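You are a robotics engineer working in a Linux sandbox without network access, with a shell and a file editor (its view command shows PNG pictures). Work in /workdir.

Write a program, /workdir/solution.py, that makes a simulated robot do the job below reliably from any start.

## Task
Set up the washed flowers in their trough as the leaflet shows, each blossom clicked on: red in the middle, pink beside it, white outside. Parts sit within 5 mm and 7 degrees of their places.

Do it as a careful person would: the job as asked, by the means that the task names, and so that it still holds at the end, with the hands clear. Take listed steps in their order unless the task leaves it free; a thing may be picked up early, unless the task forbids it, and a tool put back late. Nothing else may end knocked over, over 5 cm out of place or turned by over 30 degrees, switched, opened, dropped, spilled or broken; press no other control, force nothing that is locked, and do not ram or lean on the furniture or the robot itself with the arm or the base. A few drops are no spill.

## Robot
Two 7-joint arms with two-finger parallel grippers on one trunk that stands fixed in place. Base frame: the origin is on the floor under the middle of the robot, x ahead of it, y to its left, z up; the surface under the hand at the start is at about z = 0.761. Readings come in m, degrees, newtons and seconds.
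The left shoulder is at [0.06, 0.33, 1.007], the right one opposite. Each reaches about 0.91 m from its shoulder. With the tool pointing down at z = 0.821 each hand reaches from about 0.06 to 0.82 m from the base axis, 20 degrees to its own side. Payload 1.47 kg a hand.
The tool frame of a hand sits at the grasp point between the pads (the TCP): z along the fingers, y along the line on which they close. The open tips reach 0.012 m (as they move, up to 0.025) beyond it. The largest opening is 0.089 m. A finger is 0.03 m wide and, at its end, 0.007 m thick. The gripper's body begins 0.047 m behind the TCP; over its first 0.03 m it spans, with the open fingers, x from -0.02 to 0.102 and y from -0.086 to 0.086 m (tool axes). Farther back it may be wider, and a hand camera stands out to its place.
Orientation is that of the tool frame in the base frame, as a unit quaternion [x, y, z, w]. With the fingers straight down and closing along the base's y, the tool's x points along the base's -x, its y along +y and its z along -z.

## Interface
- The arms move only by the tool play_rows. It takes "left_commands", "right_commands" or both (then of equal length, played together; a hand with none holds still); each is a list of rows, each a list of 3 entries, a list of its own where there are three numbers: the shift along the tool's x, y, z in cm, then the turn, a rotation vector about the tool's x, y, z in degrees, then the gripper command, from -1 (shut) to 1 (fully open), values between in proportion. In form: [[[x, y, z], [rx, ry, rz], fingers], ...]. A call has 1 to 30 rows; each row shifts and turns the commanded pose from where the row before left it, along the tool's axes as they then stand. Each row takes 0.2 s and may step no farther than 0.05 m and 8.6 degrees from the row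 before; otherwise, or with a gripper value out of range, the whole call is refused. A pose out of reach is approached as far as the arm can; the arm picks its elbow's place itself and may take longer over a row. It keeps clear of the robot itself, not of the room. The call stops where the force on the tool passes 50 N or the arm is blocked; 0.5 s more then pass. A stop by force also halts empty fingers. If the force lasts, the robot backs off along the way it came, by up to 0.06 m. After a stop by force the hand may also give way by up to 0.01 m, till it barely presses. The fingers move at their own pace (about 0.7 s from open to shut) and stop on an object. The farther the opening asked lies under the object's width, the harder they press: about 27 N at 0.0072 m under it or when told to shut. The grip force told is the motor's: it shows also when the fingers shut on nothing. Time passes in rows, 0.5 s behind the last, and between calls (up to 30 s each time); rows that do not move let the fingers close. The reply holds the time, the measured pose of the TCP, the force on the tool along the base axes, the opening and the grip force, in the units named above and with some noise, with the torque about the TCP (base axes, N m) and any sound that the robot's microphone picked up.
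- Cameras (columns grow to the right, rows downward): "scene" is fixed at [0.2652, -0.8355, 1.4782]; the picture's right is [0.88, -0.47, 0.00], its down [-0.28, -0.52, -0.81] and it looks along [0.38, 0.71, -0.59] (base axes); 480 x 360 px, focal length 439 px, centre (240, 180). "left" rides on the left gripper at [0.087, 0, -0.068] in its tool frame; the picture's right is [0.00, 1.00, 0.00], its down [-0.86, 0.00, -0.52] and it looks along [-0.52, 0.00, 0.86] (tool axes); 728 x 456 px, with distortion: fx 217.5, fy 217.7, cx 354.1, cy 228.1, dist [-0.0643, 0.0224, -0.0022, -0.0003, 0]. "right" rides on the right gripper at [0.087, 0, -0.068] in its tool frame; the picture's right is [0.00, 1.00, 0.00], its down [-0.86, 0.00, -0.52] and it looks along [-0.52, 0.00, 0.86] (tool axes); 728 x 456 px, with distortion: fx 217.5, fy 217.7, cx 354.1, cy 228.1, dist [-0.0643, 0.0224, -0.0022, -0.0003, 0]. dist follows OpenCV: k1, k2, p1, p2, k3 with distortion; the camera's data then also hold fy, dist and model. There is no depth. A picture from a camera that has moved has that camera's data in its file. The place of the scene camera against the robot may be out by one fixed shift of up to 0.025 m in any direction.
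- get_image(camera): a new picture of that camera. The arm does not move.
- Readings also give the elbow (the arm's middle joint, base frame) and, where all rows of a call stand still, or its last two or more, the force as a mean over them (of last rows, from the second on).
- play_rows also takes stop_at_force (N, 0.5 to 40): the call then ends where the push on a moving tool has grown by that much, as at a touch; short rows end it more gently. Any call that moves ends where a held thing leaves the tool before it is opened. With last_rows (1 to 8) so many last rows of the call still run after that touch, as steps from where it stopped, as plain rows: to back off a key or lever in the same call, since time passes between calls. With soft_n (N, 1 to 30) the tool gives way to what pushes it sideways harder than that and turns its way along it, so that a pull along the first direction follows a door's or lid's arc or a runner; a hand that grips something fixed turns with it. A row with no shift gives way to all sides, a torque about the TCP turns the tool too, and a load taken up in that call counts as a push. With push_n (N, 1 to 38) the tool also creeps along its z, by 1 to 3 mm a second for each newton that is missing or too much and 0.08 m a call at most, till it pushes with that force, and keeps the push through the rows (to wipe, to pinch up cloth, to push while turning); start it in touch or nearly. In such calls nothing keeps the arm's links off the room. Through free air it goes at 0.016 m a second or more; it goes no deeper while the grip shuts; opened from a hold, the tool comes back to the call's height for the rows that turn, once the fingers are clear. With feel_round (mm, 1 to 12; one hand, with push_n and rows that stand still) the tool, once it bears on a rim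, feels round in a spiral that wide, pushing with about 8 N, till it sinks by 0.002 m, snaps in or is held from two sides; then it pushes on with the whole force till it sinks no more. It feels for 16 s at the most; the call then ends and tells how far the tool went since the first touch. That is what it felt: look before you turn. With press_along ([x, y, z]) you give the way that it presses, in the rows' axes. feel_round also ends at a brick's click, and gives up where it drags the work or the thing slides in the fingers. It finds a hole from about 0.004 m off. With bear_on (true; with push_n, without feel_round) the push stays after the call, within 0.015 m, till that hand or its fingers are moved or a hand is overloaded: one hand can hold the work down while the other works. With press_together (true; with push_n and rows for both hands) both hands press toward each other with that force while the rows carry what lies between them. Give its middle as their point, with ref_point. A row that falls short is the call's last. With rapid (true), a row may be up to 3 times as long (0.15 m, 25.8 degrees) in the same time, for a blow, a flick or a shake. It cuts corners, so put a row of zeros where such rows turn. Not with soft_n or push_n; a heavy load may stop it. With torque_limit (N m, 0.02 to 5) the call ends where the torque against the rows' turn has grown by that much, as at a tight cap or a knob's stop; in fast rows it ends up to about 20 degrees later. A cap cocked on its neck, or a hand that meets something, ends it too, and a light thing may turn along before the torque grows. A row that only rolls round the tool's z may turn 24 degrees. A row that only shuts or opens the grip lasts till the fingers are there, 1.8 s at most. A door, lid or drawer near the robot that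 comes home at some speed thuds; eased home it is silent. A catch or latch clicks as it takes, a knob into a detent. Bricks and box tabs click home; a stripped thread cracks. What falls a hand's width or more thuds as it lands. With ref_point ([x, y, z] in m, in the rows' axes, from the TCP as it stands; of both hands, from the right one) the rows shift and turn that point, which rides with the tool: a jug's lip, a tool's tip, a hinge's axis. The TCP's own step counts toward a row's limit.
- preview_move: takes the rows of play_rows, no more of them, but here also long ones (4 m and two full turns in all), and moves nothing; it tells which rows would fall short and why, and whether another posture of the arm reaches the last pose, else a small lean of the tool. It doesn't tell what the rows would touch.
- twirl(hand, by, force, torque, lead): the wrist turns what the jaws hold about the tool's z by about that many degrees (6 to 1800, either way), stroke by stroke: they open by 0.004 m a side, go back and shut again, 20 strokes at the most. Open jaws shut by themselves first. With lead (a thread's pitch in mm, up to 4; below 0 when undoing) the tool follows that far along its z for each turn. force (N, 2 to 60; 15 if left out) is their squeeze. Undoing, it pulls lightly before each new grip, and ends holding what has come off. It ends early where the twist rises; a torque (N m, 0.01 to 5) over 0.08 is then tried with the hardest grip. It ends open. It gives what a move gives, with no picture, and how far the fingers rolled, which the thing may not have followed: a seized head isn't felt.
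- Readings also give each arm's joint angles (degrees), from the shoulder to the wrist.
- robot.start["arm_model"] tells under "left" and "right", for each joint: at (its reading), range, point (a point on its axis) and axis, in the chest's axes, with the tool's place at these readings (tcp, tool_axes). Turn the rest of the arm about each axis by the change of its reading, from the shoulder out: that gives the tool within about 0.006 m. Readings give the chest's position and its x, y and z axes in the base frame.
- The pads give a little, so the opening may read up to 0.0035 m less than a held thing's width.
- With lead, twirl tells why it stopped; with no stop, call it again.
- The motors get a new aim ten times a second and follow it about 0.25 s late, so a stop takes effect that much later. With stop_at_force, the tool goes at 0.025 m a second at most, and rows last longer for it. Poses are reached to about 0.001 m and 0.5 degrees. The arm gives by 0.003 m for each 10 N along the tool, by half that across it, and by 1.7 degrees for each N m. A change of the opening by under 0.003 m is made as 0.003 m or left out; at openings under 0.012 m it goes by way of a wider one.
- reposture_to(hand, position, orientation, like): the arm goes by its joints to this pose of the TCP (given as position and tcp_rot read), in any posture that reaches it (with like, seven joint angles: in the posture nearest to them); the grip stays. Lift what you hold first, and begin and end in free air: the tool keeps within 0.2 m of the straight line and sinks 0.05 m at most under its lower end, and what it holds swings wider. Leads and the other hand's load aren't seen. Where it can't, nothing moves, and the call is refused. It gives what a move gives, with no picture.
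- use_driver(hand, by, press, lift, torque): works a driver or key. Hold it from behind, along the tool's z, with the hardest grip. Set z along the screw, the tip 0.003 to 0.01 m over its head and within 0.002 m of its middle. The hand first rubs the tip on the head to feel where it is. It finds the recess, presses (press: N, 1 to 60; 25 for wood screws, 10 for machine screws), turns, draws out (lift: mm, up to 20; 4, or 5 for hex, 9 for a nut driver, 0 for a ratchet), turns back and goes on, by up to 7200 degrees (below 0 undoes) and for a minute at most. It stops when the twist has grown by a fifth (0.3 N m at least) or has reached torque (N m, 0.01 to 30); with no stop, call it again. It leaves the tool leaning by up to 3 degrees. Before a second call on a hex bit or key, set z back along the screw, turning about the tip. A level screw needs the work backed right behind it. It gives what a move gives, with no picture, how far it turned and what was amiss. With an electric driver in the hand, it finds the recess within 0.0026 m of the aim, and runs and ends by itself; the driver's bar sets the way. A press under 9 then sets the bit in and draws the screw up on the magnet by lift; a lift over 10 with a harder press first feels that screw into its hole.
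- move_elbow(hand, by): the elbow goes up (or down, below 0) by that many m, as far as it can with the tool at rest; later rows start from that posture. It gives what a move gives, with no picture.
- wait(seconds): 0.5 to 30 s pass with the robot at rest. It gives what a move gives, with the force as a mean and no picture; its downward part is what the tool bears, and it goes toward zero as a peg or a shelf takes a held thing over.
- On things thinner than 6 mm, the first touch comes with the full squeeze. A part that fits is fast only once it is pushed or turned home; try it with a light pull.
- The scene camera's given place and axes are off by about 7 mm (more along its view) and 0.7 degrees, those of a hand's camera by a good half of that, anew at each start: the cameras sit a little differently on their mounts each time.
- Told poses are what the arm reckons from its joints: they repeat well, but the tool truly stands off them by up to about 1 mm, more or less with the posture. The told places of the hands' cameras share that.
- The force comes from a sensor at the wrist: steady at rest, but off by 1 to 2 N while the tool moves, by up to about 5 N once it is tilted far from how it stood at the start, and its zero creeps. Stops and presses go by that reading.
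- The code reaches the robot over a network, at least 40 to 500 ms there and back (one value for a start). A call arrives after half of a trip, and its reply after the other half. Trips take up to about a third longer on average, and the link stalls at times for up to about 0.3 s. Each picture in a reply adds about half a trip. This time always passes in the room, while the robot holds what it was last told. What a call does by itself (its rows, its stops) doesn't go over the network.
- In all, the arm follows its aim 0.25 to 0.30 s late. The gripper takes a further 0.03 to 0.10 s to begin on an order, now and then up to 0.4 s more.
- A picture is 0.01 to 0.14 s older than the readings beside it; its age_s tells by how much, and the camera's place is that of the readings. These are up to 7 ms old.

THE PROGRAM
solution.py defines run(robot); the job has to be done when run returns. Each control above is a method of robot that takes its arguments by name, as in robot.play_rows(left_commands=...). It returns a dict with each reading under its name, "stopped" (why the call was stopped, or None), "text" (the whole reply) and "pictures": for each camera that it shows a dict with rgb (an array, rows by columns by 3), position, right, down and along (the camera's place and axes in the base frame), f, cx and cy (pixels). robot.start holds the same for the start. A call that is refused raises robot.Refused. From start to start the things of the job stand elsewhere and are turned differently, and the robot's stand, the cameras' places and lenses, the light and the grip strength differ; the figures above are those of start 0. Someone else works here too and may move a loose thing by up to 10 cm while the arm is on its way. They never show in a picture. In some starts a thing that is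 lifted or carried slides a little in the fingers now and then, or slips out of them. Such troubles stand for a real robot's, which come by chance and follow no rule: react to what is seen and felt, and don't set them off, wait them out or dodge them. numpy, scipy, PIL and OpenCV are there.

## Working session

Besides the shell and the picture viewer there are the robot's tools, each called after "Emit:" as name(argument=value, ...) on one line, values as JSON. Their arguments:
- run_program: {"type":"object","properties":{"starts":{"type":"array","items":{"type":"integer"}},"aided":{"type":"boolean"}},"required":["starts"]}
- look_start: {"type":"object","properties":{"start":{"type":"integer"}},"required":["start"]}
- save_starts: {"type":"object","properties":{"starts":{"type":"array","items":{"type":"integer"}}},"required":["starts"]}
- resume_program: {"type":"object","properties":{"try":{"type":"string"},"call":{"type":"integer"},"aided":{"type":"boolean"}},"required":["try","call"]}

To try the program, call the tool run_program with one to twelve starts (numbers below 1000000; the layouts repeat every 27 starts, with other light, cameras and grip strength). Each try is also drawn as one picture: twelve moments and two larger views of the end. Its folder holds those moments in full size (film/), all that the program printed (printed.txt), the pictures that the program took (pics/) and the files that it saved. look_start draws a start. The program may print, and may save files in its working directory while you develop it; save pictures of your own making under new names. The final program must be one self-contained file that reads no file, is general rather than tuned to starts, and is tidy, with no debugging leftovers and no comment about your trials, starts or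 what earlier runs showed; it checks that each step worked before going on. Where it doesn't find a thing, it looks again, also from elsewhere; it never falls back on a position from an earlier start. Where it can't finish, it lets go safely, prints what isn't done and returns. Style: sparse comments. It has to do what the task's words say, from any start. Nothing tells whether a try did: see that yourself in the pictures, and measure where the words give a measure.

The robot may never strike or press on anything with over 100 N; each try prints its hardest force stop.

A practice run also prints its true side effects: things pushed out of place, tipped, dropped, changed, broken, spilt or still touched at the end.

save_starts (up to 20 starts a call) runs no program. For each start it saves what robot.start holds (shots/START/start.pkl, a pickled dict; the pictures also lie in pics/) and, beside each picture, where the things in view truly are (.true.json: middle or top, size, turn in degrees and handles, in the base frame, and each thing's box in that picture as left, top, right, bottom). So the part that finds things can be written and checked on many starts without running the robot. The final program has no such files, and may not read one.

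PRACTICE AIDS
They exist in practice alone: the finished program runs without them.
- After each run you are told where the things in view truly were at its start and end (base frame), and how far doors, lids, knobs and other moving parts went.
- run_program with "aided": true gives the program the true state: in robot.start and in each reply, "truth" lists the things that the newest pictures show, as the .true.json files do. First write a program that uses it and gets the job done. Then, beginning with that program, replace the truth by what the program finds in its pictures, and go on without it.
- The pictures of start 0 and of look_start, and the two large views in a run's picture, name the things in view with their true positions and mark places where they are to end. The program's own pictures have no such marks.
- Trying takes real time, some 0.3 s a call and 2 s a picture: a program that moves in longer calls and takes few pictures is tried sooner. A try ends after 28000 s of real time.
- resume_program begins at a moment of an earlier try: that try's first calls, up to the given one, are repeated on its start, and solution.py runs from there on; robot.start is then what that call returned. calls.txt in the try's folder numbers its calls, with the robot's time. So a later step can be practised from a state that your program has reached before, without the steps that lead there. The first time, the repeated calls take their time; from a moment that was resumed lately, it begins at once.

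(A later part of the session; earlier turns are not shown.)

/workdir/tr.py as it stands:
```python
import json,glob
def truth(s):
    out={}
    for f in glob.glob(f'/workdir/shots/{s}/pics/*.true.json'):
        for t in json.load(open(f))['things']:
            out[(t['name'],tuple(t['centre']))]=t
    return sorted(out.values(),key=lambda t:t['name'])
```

View /workdir/v/a.png

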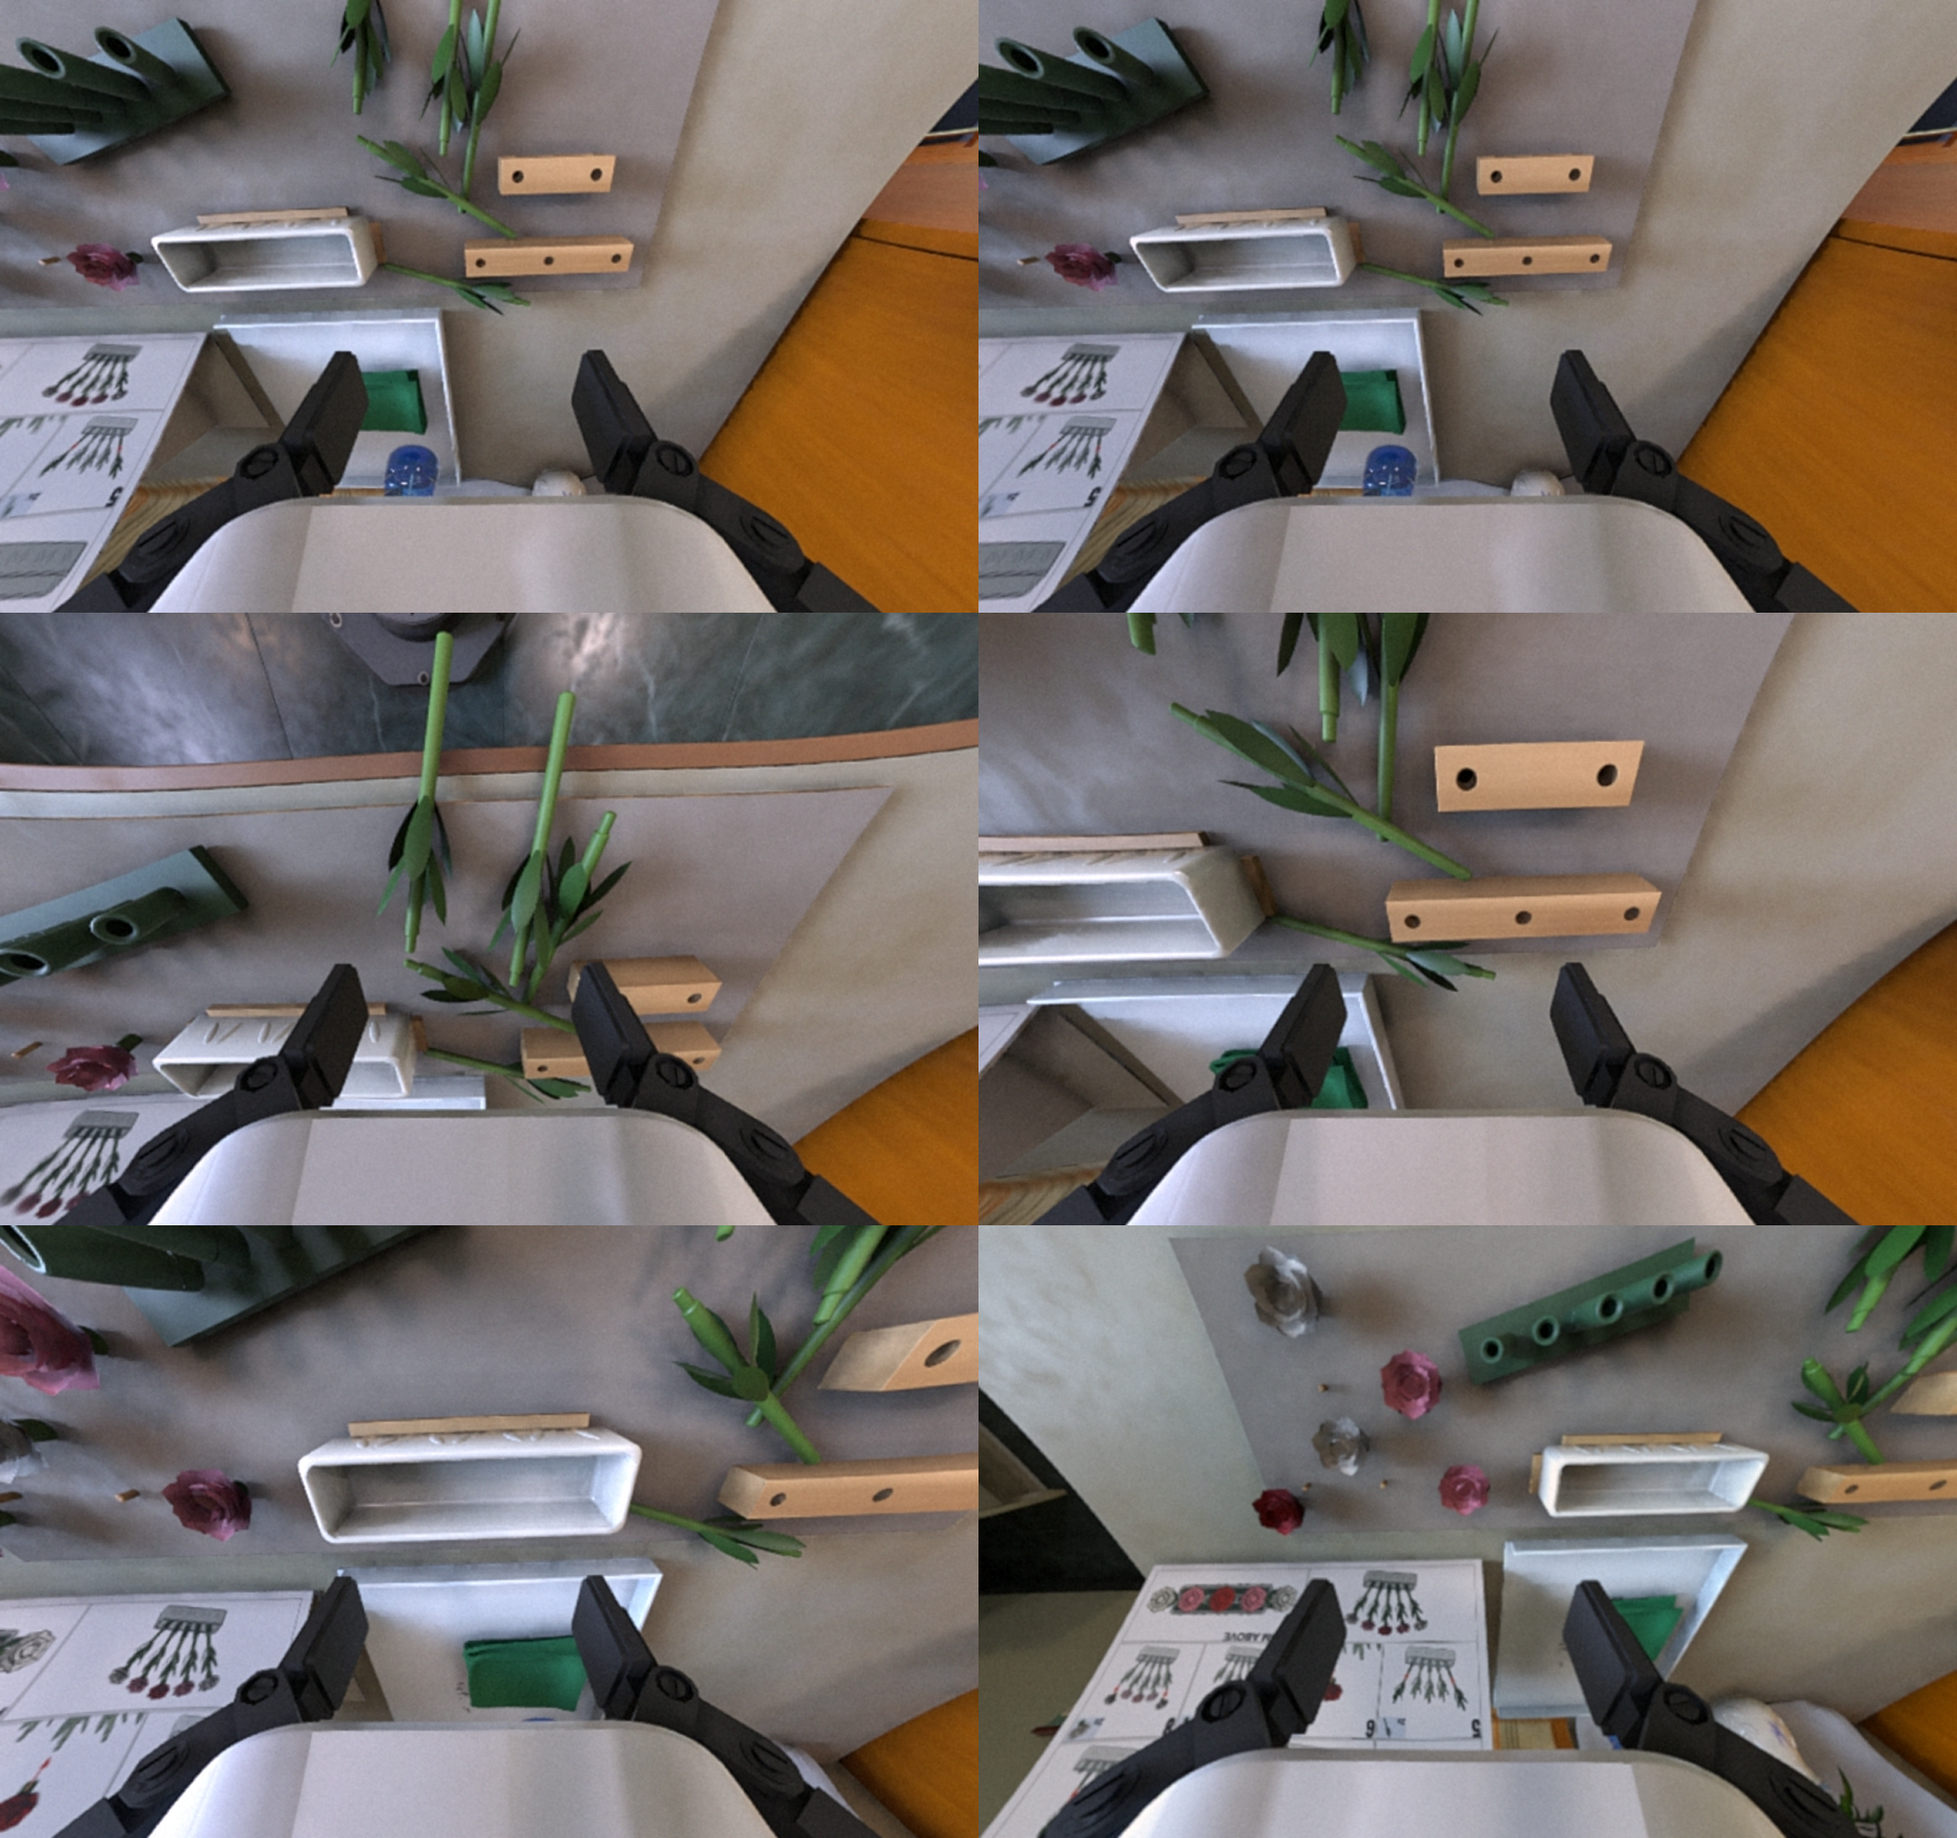

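View /workdir/v/b.png

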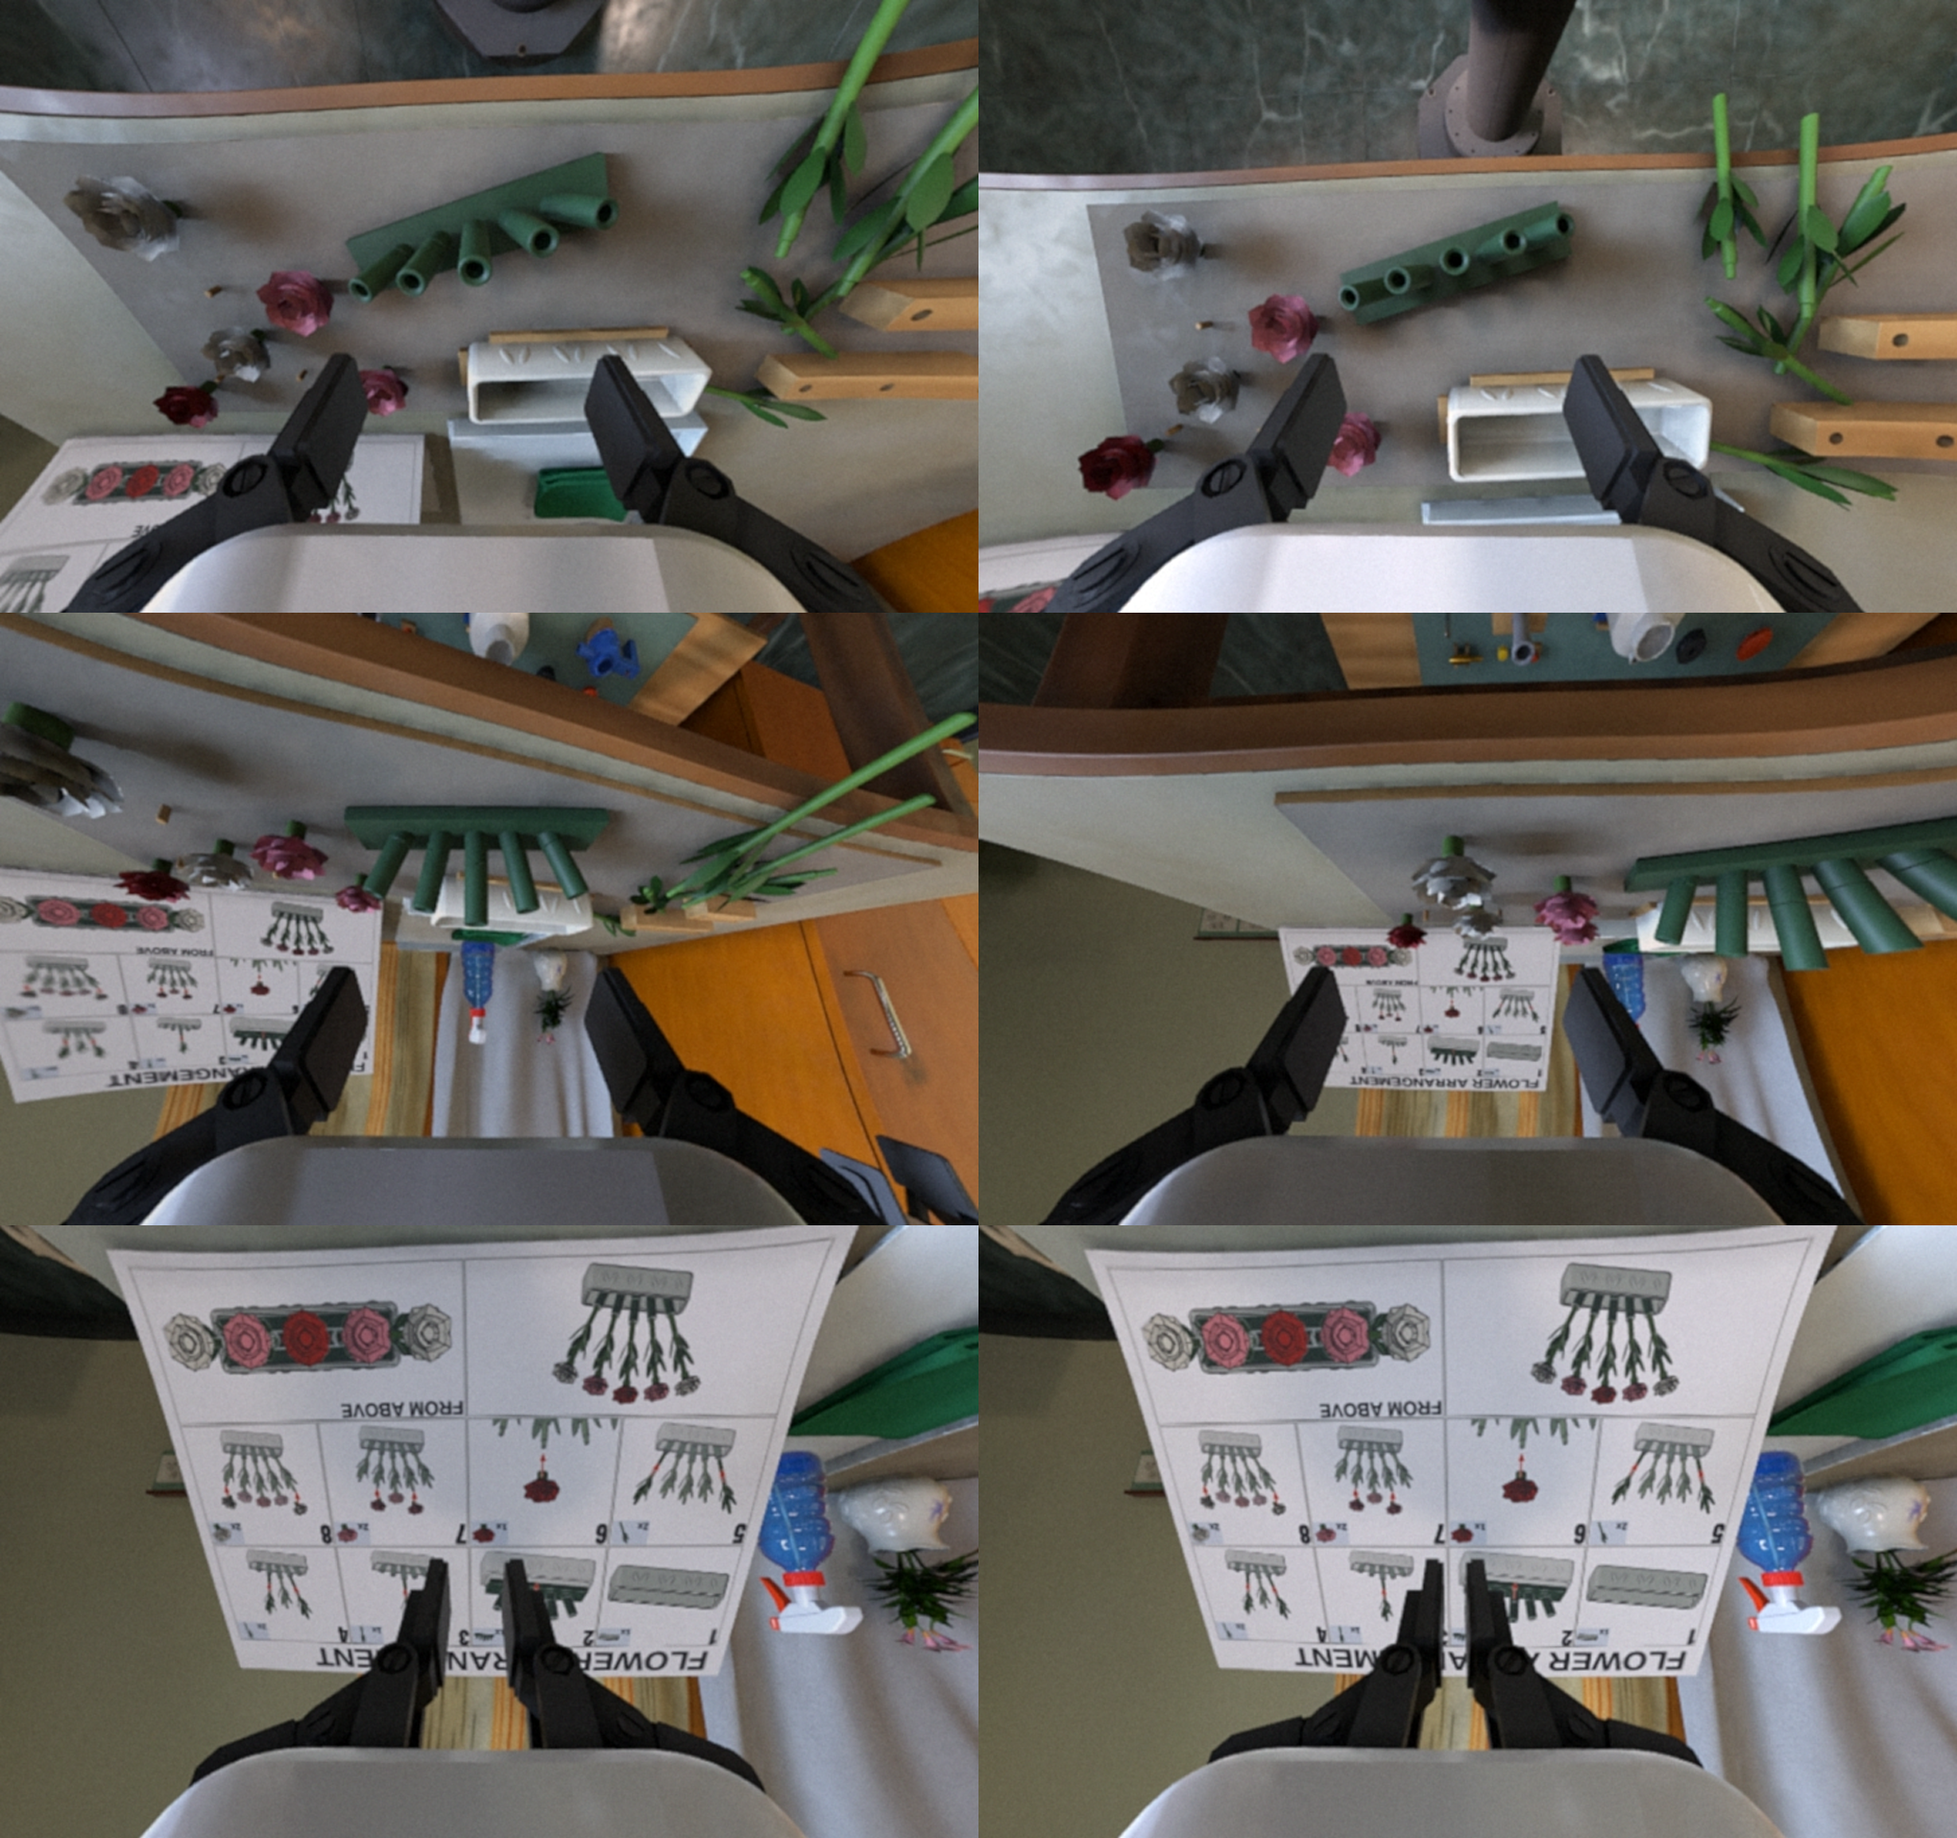

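```bash
cd /workdir/runs/003_start0/pics; python3 - <<'E'
import cv2,glob,numpy as np
def c(f,b,k,rot=True):
    im=cv2.imread(f)[b[1]:b[3],b[0]:b[2]]
    if rot: im=im[::-1,::-1]
    return cv2.resize(im,None,fx=k,fy=k,interpolation=cv2.INTER_CUBIC)
cv2.imwrite('/workdir/v/a.png',c('034_right.png',(80,0,640,340),3.3))
a=c('023_right.png',(240,120,480,250),7);b=c('026_right.png',(300,150,420,280),7);d=c('030_right.png',(290,130,410,260),7)
cv2.imwrite('/workdir/v/b.png',np.vstack([a,np.hstack([b,d])]))
E
```

```text
(no output)
```

View /workdir/v/a.png

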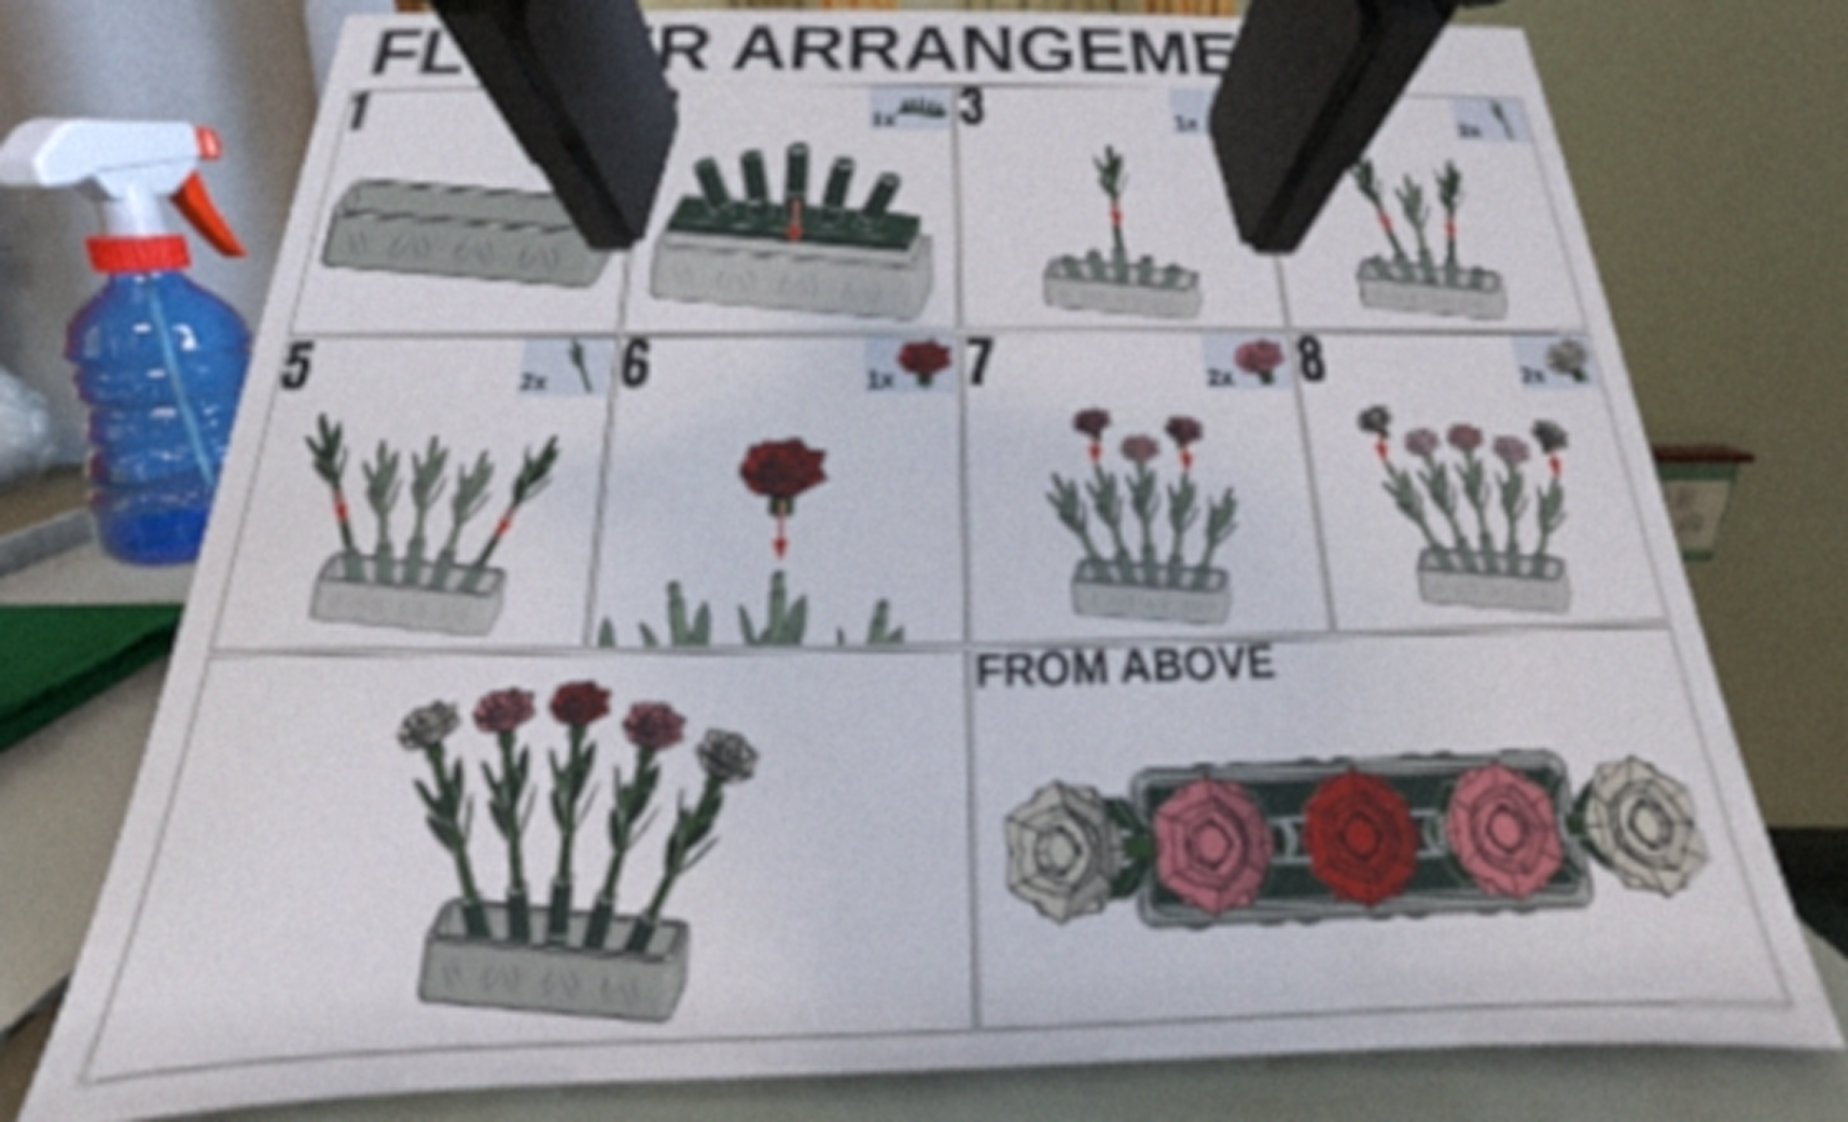

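View /workdir/v/b.png

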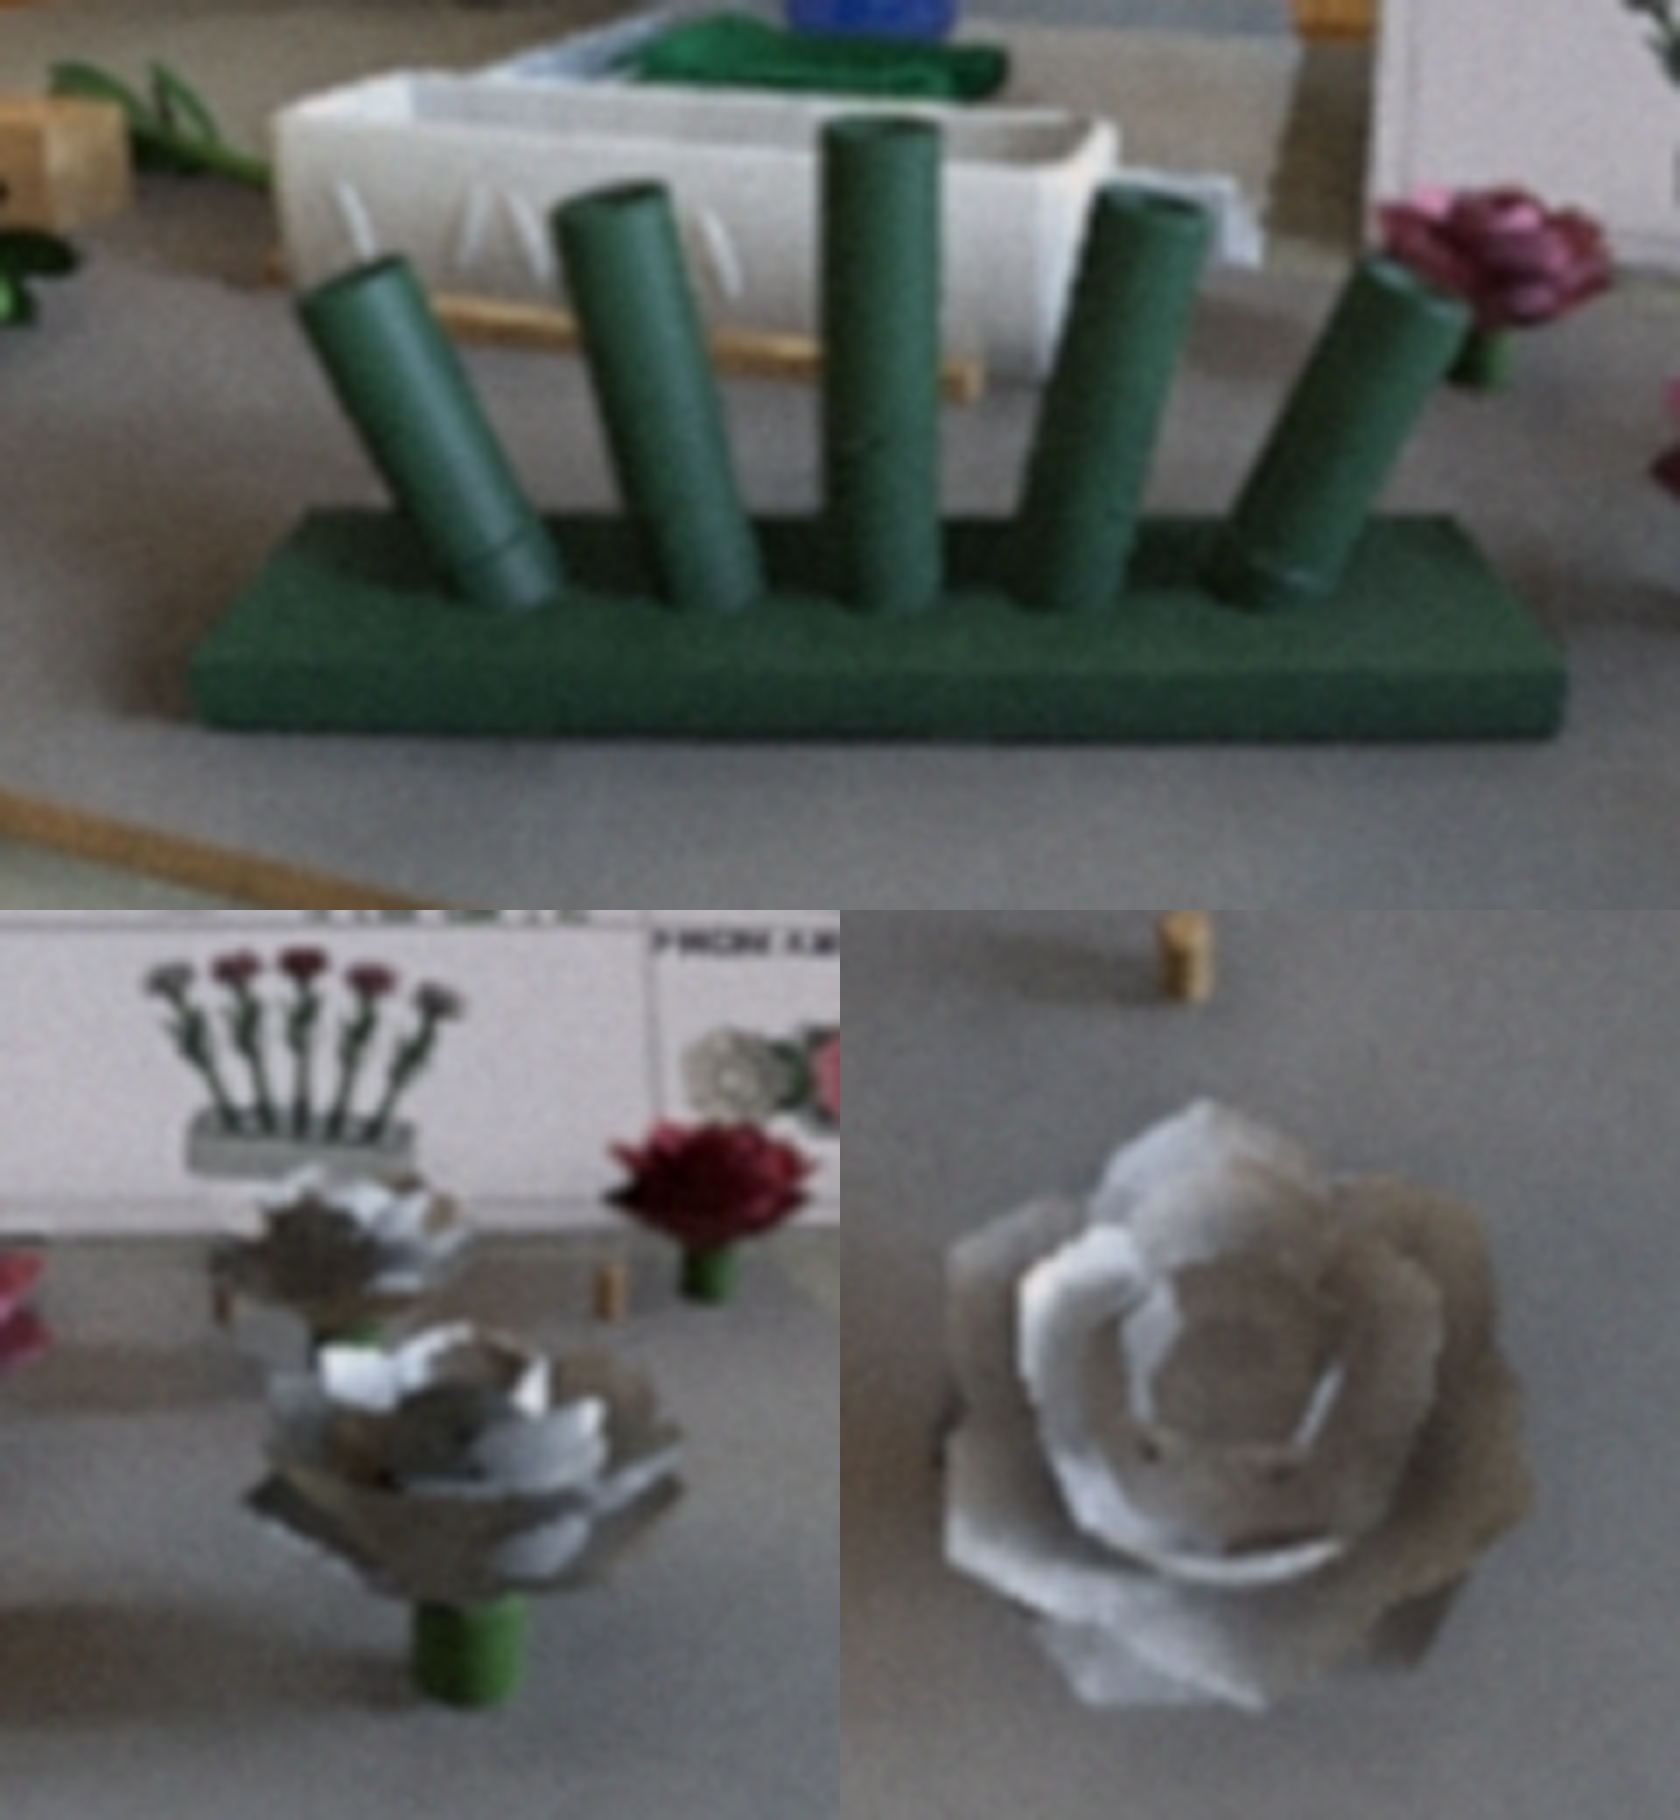

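View /workdir/runs/003_start0/film.png

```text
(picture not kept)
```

```bash
cd /workdir; python3 - <<'E'
from tr import *
import numpy as np
for s in range(27):
    T=truth(s)
    b=[t for t in T if t['name']=='flower trough']
    if not b: continue
    b=b[0];a=np.radians(b['yaw']+90);R=np.array([[np.cos(a),np.sin(a)],[-np.sin(a),np.cos(a)]])
    f=lambda t:tuple(int(x) for x in np.round(R@(np.array(t['centre'][:2])-b['centre'][:2])*1000))
    print(s,[(t['name'][-4:],f(t)) for t in T if t['name'] not in('flower trough','leafy stem','flower board') and 'blos' not in t['name']],'S',*[f(t) for t in T if 'leafy' in t['name']],'B',*[t['name'][0]+str(f(t)) for t in T if 'blos' in t['name']])
E
cat > solution.py <<'E'
import numpy as np, pickle
from scipy.spatial.transform import Rotation as Rot
DOWN=np.diag([-1.,1,-1])
def rz(a): return Rot.from_euler('z',a,degrees=True).as_matrix()
def ry(a): return Rot.from_euler('y',a,degrees=True).as_matrix()
def rx(a): return Rot.from_euler('x',a,degrees=True).as_matrix()
def run(robot):
    S={'r':robot.start}; grip={'left':1,'right':1}; L=[]
    def pose(h): return np.array(S['r'][h+'_position']),Rot.from_quat(S['r'][h+'_tcp_rot']).as_matrix()
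    def rep(h,p,R,like=None):
        try:
            S['r']=robot.reposture_to(hand=h,position=list(map(float,p)),orientation=Rot.from_matrix(R).as_quat().tolist(),**({'like':like} if like else {}))
        except robot.Refused as e: print('REF',e);return
        p1,R1=pose(h)
        print(h,S['r']['clock'],S['r']['stopped'],np.round((p1-p)*1000,1),np.round(np.degrees(Rot.from_matrix(R1.T@R).as_rotvec()),2),S['r'][h+'_joint angles'])
    def look(h):
        r=robot.get_image(camera=h);L.append((h,r['pictures'][h],{k:v for k,v in S['r'].items() if k not in('pictures','truth')}))
    rep('left',[.5,.1,1.0],DOWN,[30,10,0,100,0,70,-150])
    for d in [0,0,0,.02,.02,.02,.02,.02,-.02,-.02,-.02,.1,.1,-.1,-.1,1,0,-1,0]:
        S['r']=robot.play_rows(left_commands=[[[d,d,d],[0,0,0],1]]);print(d,S['r']['left_position'],S['r']['left_tcp_rot'],S['r']['clock'],S['r']['left_contact_force'])
    rep('left',[.51,.1,1.0],DOWN,[30,10,0,100,0,70,-150])
    rep('left',[.51,.1,1.0],DOWN,[60,20,-50,100,0,70,-150])
    rep('left',[.5,.1,1.0],rz(180)@DOWN,[30,10,0,100,0,70,30])
    rep('left',[.5,.1,1.0],DOWN,[30,10,0,100,0,70,-150])
    rep('right',[.5,-.2,1.0],DOWN,[20,-10,0,100,0,70,-150])
    rep('right',[.5,-.1,1.1],rz(90)@DOWN@ry(-59));look('right')
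    rep('right',[.5,-.05,1.05],rz(90)@DOWN@ry(-59));look('right')
    rep('right',[.5,-.1,1.2],rz(90)@DOWN@ry(-59));look('right')
    rep('left',[.5,.1,1.0],rz(-90)@DOWN,[30,10,0,100,0,70,-60]);look('right')
    rep('right',[.5,-.02,1.07],rz(90)@DOWN@ry(-59));look('right')
    for g in (0,-.55,-.82,-1):
        S['r']=robot.play_rows(left_commands=[[[0,0,0],[0,0,0],g]]);print(g,S['r']['left_width'],S['r']['clock']);look('right');look('left')
    print(S['r']['text'])
    look('scene')
    pickle.dump(L,open('log.pkl','wb'))
E
```

```text
0 [('flet', (206, -359)), ('lder', (-126, -85))] S (-184, 125) (45, 175) (-105, 201) (-49, 169) (-156, 186) B p(-84, -210) p(5, -170) r(23, -354) w(-39, -276) w(-145, -293)
1 [('flet', (207, -370)), ('loth', (233, 47)), ('lder', (-105, 99))] S (-20, 312) (-158, 289) (-129, -52) (-115, 366) (30, 132) B p(-184, -160) p(-50, -146) r(-49, -353) w(-90, -248) w(-162, -269)
2 [('lder', (-162, -69))] S (-89, 140) (-2, 177) (-98, 404) (-108, 99) (-95, 186) B p(-163, -227) p(-15, -141) r(-14, -327) w(49, -225) w(-86, -243)
3 [('loth', (233, 47)), ('lder', (-99, -17))] S (-93, 248) (-113, 163) (51, 166) (-112, 206) (-136, 299) B p(-174, -187) p(-63, -143) r(28, -350) w(3, -250) w(-87, -290)
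4 [('lder', (-110, 1))] S (65, 391) (-94, 133) (-131, 118) (-181, 27) (-80, 342) B p(-185, -267) p(-63, -186) r(22, -349) w(3, -250) w(-87, -290)
5 [('lder', (-99, 90))] S (-36, 168) (-108, 309) (-142, 223) (-72, -32) (32, 357) B p(-99, -214) p(33, -138) r(51, -378) w(47, -262) w(-75, -301)
6 [('lder', (-143, -8))] S (-4, 138) (-137, 182) (81, 198) (-23, 195) (-115, 284) B p(-167, -190) p(10, -133) r(-44, -358) w(-64, -197) w(-159, -313)
7 [('flet', (226, -354)), ('lder', (-102, 138))] S (-141, 244) (75, 233) (-78, 172) (-99, 307) (-90, 52) B p(-146, -197) p(-16, -178) r(10, -373) w(7, -250) w(-139, -269)
8 [('lder', (-80, -59))] S (34, 175) (-175, 227) (-137, 288) (56, 327) (-148, 127) B p(-47, -207) p(57, -185) r(13, -347) w(18, -259) w(-161, -299)
9 [('loth', (232, 49)), ('lder', (-129, 116))] S (53, 342) (-44, 119) (-29, 383) (47, 153) (-147, 267) B p(-92, -174) p(17, -138) r(-15, -357) w(-16, -216) w(-160, -339)
10 [('lder', (-110, 0)), ('door', (12, 856))] S (37, 382) (60, 237) (-11, 133) (-77, 356) (-123, 150) B p(-66, -218) p(11, -148) r(11, -376) w(48, -240) w(-80, -330)
11 [('lder', (-111, -68))] S (85, 304) (-38, 135) (-174, 290) (-110, 370) (-88, 221) B p(-177, -214) p(4, -169) r(5, -354) w(4, -250) w(-140, -333)
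12 [('lder', (-164, -122))] S (-42, 144) (-15, 150) (-109, 426) (-38, 216) (-124, 275) B p(-187, -272) p(-19, -189) r(-22, -370) w(2, -250) w(-70, -290)
13 [('lder', (-113, -82))] S (-114, 352) (-41, 346) (-101, 311) (-130, 232) (-141, 88) B p(-142, -205) p(40, -182) r(28, -365) w(2, -250) w(-76, -316)
14 [('lder', (-146, 0))] S (-138, 249) (-154, 170) (-32, 113) (-57, 395) (-70, 187) B p(-84, -210) p(-16, -144) r(-34, -374) w(52, -243) w(-62, -290)
16 [('lder', (-110, 59))] S (43, 167) (-151, 273) (-136, 173) (-100, 314) (-10, 218) B p(-76, -254) p(-53, -189) r(-30, -355) w(3, -250) w(-170, -289)
17 [('loth', (232, 49)), ('lder', (-110, 0)), ('tray', (268, 16))] S (-149, 326) (-130, 206) (-174, 43) (-83, 140) (-74, 197) B p(-111, -231) p(5, -170) r(-42, -389) w(5, -250) w(-78, -312)
18 [('lder', (-71, 6))] S (-135, 128) (-33, 138) (-52, 365) (-176, -4) (-94, 195) B p(-162, -244) p(6, -156) r(48, -348) w(-5, -263) w(-90, -331)
19 [('lder', (-145, 101))] S (-120, 230) (-89, 379) (39, 171) (-48, 122) (88, 170) B p(-136, -199) p(-11, -180) r(-20, -368) w(50, -276) w(-87, -290)
20 [('lder', (-179, -167))] S (-37, 215) (-92, 430) (27, 173) (-74, 96) (-76, 165) B p(-103, -207) p(-7, -180) r(33, -339) w(-32, -245) w(-82, -338)
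21 [('lder', (-161, 197))] S (70, 345) (-51, 147) (-127, -91) (-78, 434) (-87, 88) B p(-85, -210) p(63, -169) r(38, -342) w(-11, -195) w(-97, -331)
22 [('lder', (-151, -25))] S (-81, 190) (-173, 179) (22, 160) (-75, 119) (-157, 319) B p(-59, -216) p(5, -171) r(31, -358) w(6, -250) w(-158, -273)
23 [('lder', (-117, -64))] S (-83, 320) (-91, 107) (16, 161) (-158, 226) (-116, 330) B p(-85, -210) p(20, -139) r(56, -398) w(-10, -301) w(-97, -333)
24 [('lder', (-138, 36))] S (-24, 135) (-14, 195) (88, 323) (-177, 222) (-126, 342) B p(-62, -297) p(21, -153) r(-17, -388) w(6, -250) w(-177, -323)
25 [('lder', (-148, 42))] S (-154, 304) (-69, 4) (-77, 348) (-152, 194) (-38, 198) B p(-132, -213) p(6, -152) r(-57, -370) w(4, -250) w(-170, -290)
26 [('loth', (232, 49)), ('lder', (-141, -30))] S (-129, 321) (-131, 150) (52, 163) (18, 350) (-170, 205) B p(-171, -213) p(-49, -175) r(-9, -354) w(35, -274) w(-84, -319)
```

Emit:
run_program(starts=[0], aided=true)

```text
start 0: the program ran to its end; ended at 56 s after 48 calls; force stops 0; side effects: none; picture: runs/004_start0/film.png
truly, at the start (base frame, m): stem holder middle [0.45, -0.111, 0.807], turned -71.0 degrees; leafy stem middle [0.385, 0.097, 0.774], turned 71.0 degrees; leafy stem middle [0.612, 0.154, 0.781], turned 165.0 degrees; leafy stem middle [0.461, 0.175, 0.781], turned -101.0 degrees; leafy stem middle [0.518, 0.145, 0.783], turned -39.0 degrees; leafy stem middle [0.411, 0.158, 0.779], turned 81.0 degrees; white blossom middle [0.544, -0.299, 0.788], turned 163.0 degrees; pink blossom middle [0.496, -0.235, 0.788], turned -88.0 degrees; red blossom middle [0.608, -0.375, 0.788], turned 33.0 degrees; pink blossom middle [0.584, -0.192, 0.788], turned -88.0 degrees; white blossom middle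 [0.438, -0.32, 0.788], turned -145.0 degrees; flower board middle [0.513, -0.024, 0.78], turned -88.0 degrees; flower trough middle [0.573, -0.022, 0.791], turned -88.0 degrees; flower leaflet middle [0.791, -0.374, 0.893], turned -88.0 degrees
truly, at the end (base frame, m): stem holder middle [0.45, -0.111, 0.807], turned -71.0 degrees; leafy stem middle [0.385, 0.097, 0.774], turned 71.0 degrees; leafy stem middle [0.612, 0.154, 0.781], turned 165.0 degrees; leafy stem middle [0.461, 0.175, 0.781], turned -101.0 degrees; leafy stem middle [0.518, 0.145, 0.783], turned -39.0 degrees; leafy stem middle [0.411, 0.158, 0.779], turned 81.0 degrees; white blossom middle [0.544, -0.299, 0.788], turned 163.0 degrees; pink blossom middle [0.496, -0.235, 0.788], turned -88.0 degrees; red blossom middle [0.608, -0.375, 0.788], turned 33.0 degrees; pink blossom middle [0.584, -0.192, 0.788], turned -88.0 degrees; white blossom middle [0.438, -0.32, 0.788], turned -145.0 degrees; flower board middle [0.513, -0.024, 0.78], turned -88.0 degrees; flower trough middle [0.573, -0.022, 0.791], turned -88.0 degrees; microfibre cloth middle [0.804, 0.035, 0.775], its own corners [[0.746, 0.097, 0.769], [0.743, 0.087, 0.775], [0.735, 0.085, 0.78], [0.751, 0.097, 0.786]], 28% lying open; tray middle [0.841, 0.003, 0.773], turned -88.0 degrees
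98] [0.0, 1.0, 0.0, 0.0] 11.5 [-0.1, 0.0, 0.3]
0.1 [0.4989, 0.1018, 0.9984] [-0.001, 1.0, 0.0, 0.0] 12.4 [-0.1, -0.1, 0.1]
0.1 [0.4979, 0.1021, 0.9977] [0.0, 1.0, 0.0, 0.0] 13.3 [0.1, -0.3, -0.1]
-0.1 [0.4988, 0.1017, 0.9988] [0.0, 1.0, 0.0, 0.0] 14.2 [0.0, -0.2, -0.1]
-0.1 [0.4993, 0.1001, 0.9998] [0.0, 1.0, 0.0, 0.0] 15.2 [0.2, -0.1, -0.3]
1 [0.4895, 0.1104, 0.99] [0.0, 1.0, -0.001, 0.0] 16.1 [0.1, -0.1, -0.2]
0 [0.4896, 0.1101, 0.9901] [0.0, 1.0, 0.0, 0.0] 17.0 [0.3, -0.1, -0.3]
-1 [0.4993, 0.1007, 0.9997] [0.0, 1.0, 0.0, 0.0] 18.0 [0.3, -0.1, 0.0]
0 [0.4993, 0.1009, 0.9994] [0.0, 1.0, 0.0, 0.0] 18.9 [0.2, 0.0, 0.0]
left 19.9 None [-0.2  0.1  0. ] [0.   0.   0.11] [30.3, 5.7, -3.4, 104.7, 0.4, 69.6, -153.2]
left 21.6 None [ 0.2 -0.5 -0.1] [-0.11 -0.11  0.  ] [65.1, 7.5, -40.3, 104.5, 5.3, 69.9, -156.8]
left 26.1 None [ 0.3  0.1 -0.3] [-0.11  0.    0.11] [37.5, 4.1, -10.2, 106.7, 0.7, 69.3, 27.2]
left 30.5 None [ 0.  -0.2 -0.1] [0.11 0.   0.  ] [29.4, 4.0, -1.8, 106.7, 0.1, 69.3, -152.4]
right 32.6 None [0.4 0.2 0.1] [ 0.   -0.11  0.  ] [27.5, -3.1, -10.8, 114.9, -0.6, 68.2, -163.0]
right 38.1 None [ 0.4 -0.3  0.2] [ 0.18 -0.03 -0.01] [5.2, -5.8, -0.6, 117.9, 62.0, 75.1, 72.9]
right 39.6 None [-0.2  0.4  0. ] [ 0.26 -0.03  0.13] [8.9, -1.9, 3.6, 121.4, 66.9, 65.8, 69.0]
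right 41.3 None [ 0.2 -0.3  0. ] [-0.11 -0.1  -0.03] [4.6, -7.3, -1.0, 105.3, 59.3, 82.7, 85.0]
left 46.9 None [ 0.2  0.6 -0.2] [-0.08 -0.08  0.16] [-93.9, -82.1, 60.4, 99.9, 75.5, 117.3, 70.5]
right 48.5 None [ 0.4  0.  -0.3] [ 0.07  0.44 -0.04] [10.5, -1.8, 5.9, 118.8, 67.6, 63.5, 73.0]
0 0.0443 50.1
-0.55 0.0205 51.8
-0.82 0.0089 53.5
-1 0.0 55.3
clock: 55.3
left_position: [0.4999, 0.1001, 0.9999]
left_tcp_rot: [0.708, 0.707, 0.0, -0.001]
left_contact_force: [-0.2, 0.0, 0.2]
left_mean force: [-0.24, 0.01, 0.2]
left_ft_torque: [0.01, -0.03, 0.0]
left_width: 0.0
left_finger_force: 22.2
left_joint angles: [-93.8, -82.0, 60.5, 100.0, 75.5, 117.2, 70.5]
left_elbow: [0.1249, 0.0471, 1.073]
right_position: [0.5003, -0.0198, 1.0696]
right_tcp_rot: [-0.614, 0.616, 0.349, 0.349]
right_contact_force: [-0.3, 0.3, 0.2]
right_mean force: [-0.31, 0.2, 0.16]
right_ft_torque: [-0.05, -0.04, -0.04]
right_width: 0.0888
right_finger_force: 0.1
right_joint angles: [10.6, -1.9, 5.9, 118.9, 67.5, 63.3, 73.0]
right_elbow: [0.101, -0.317, 1.3022]
left joints allow a turn about the tool's z of: [280.0, -100.0]
chest position: [0.0002, -0.0, 1.007]
chest axes: [[1.0, 0.0, 0.0], [0.0, 1.0, 0.0], [0.0, 0.0, 1.0]]
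```

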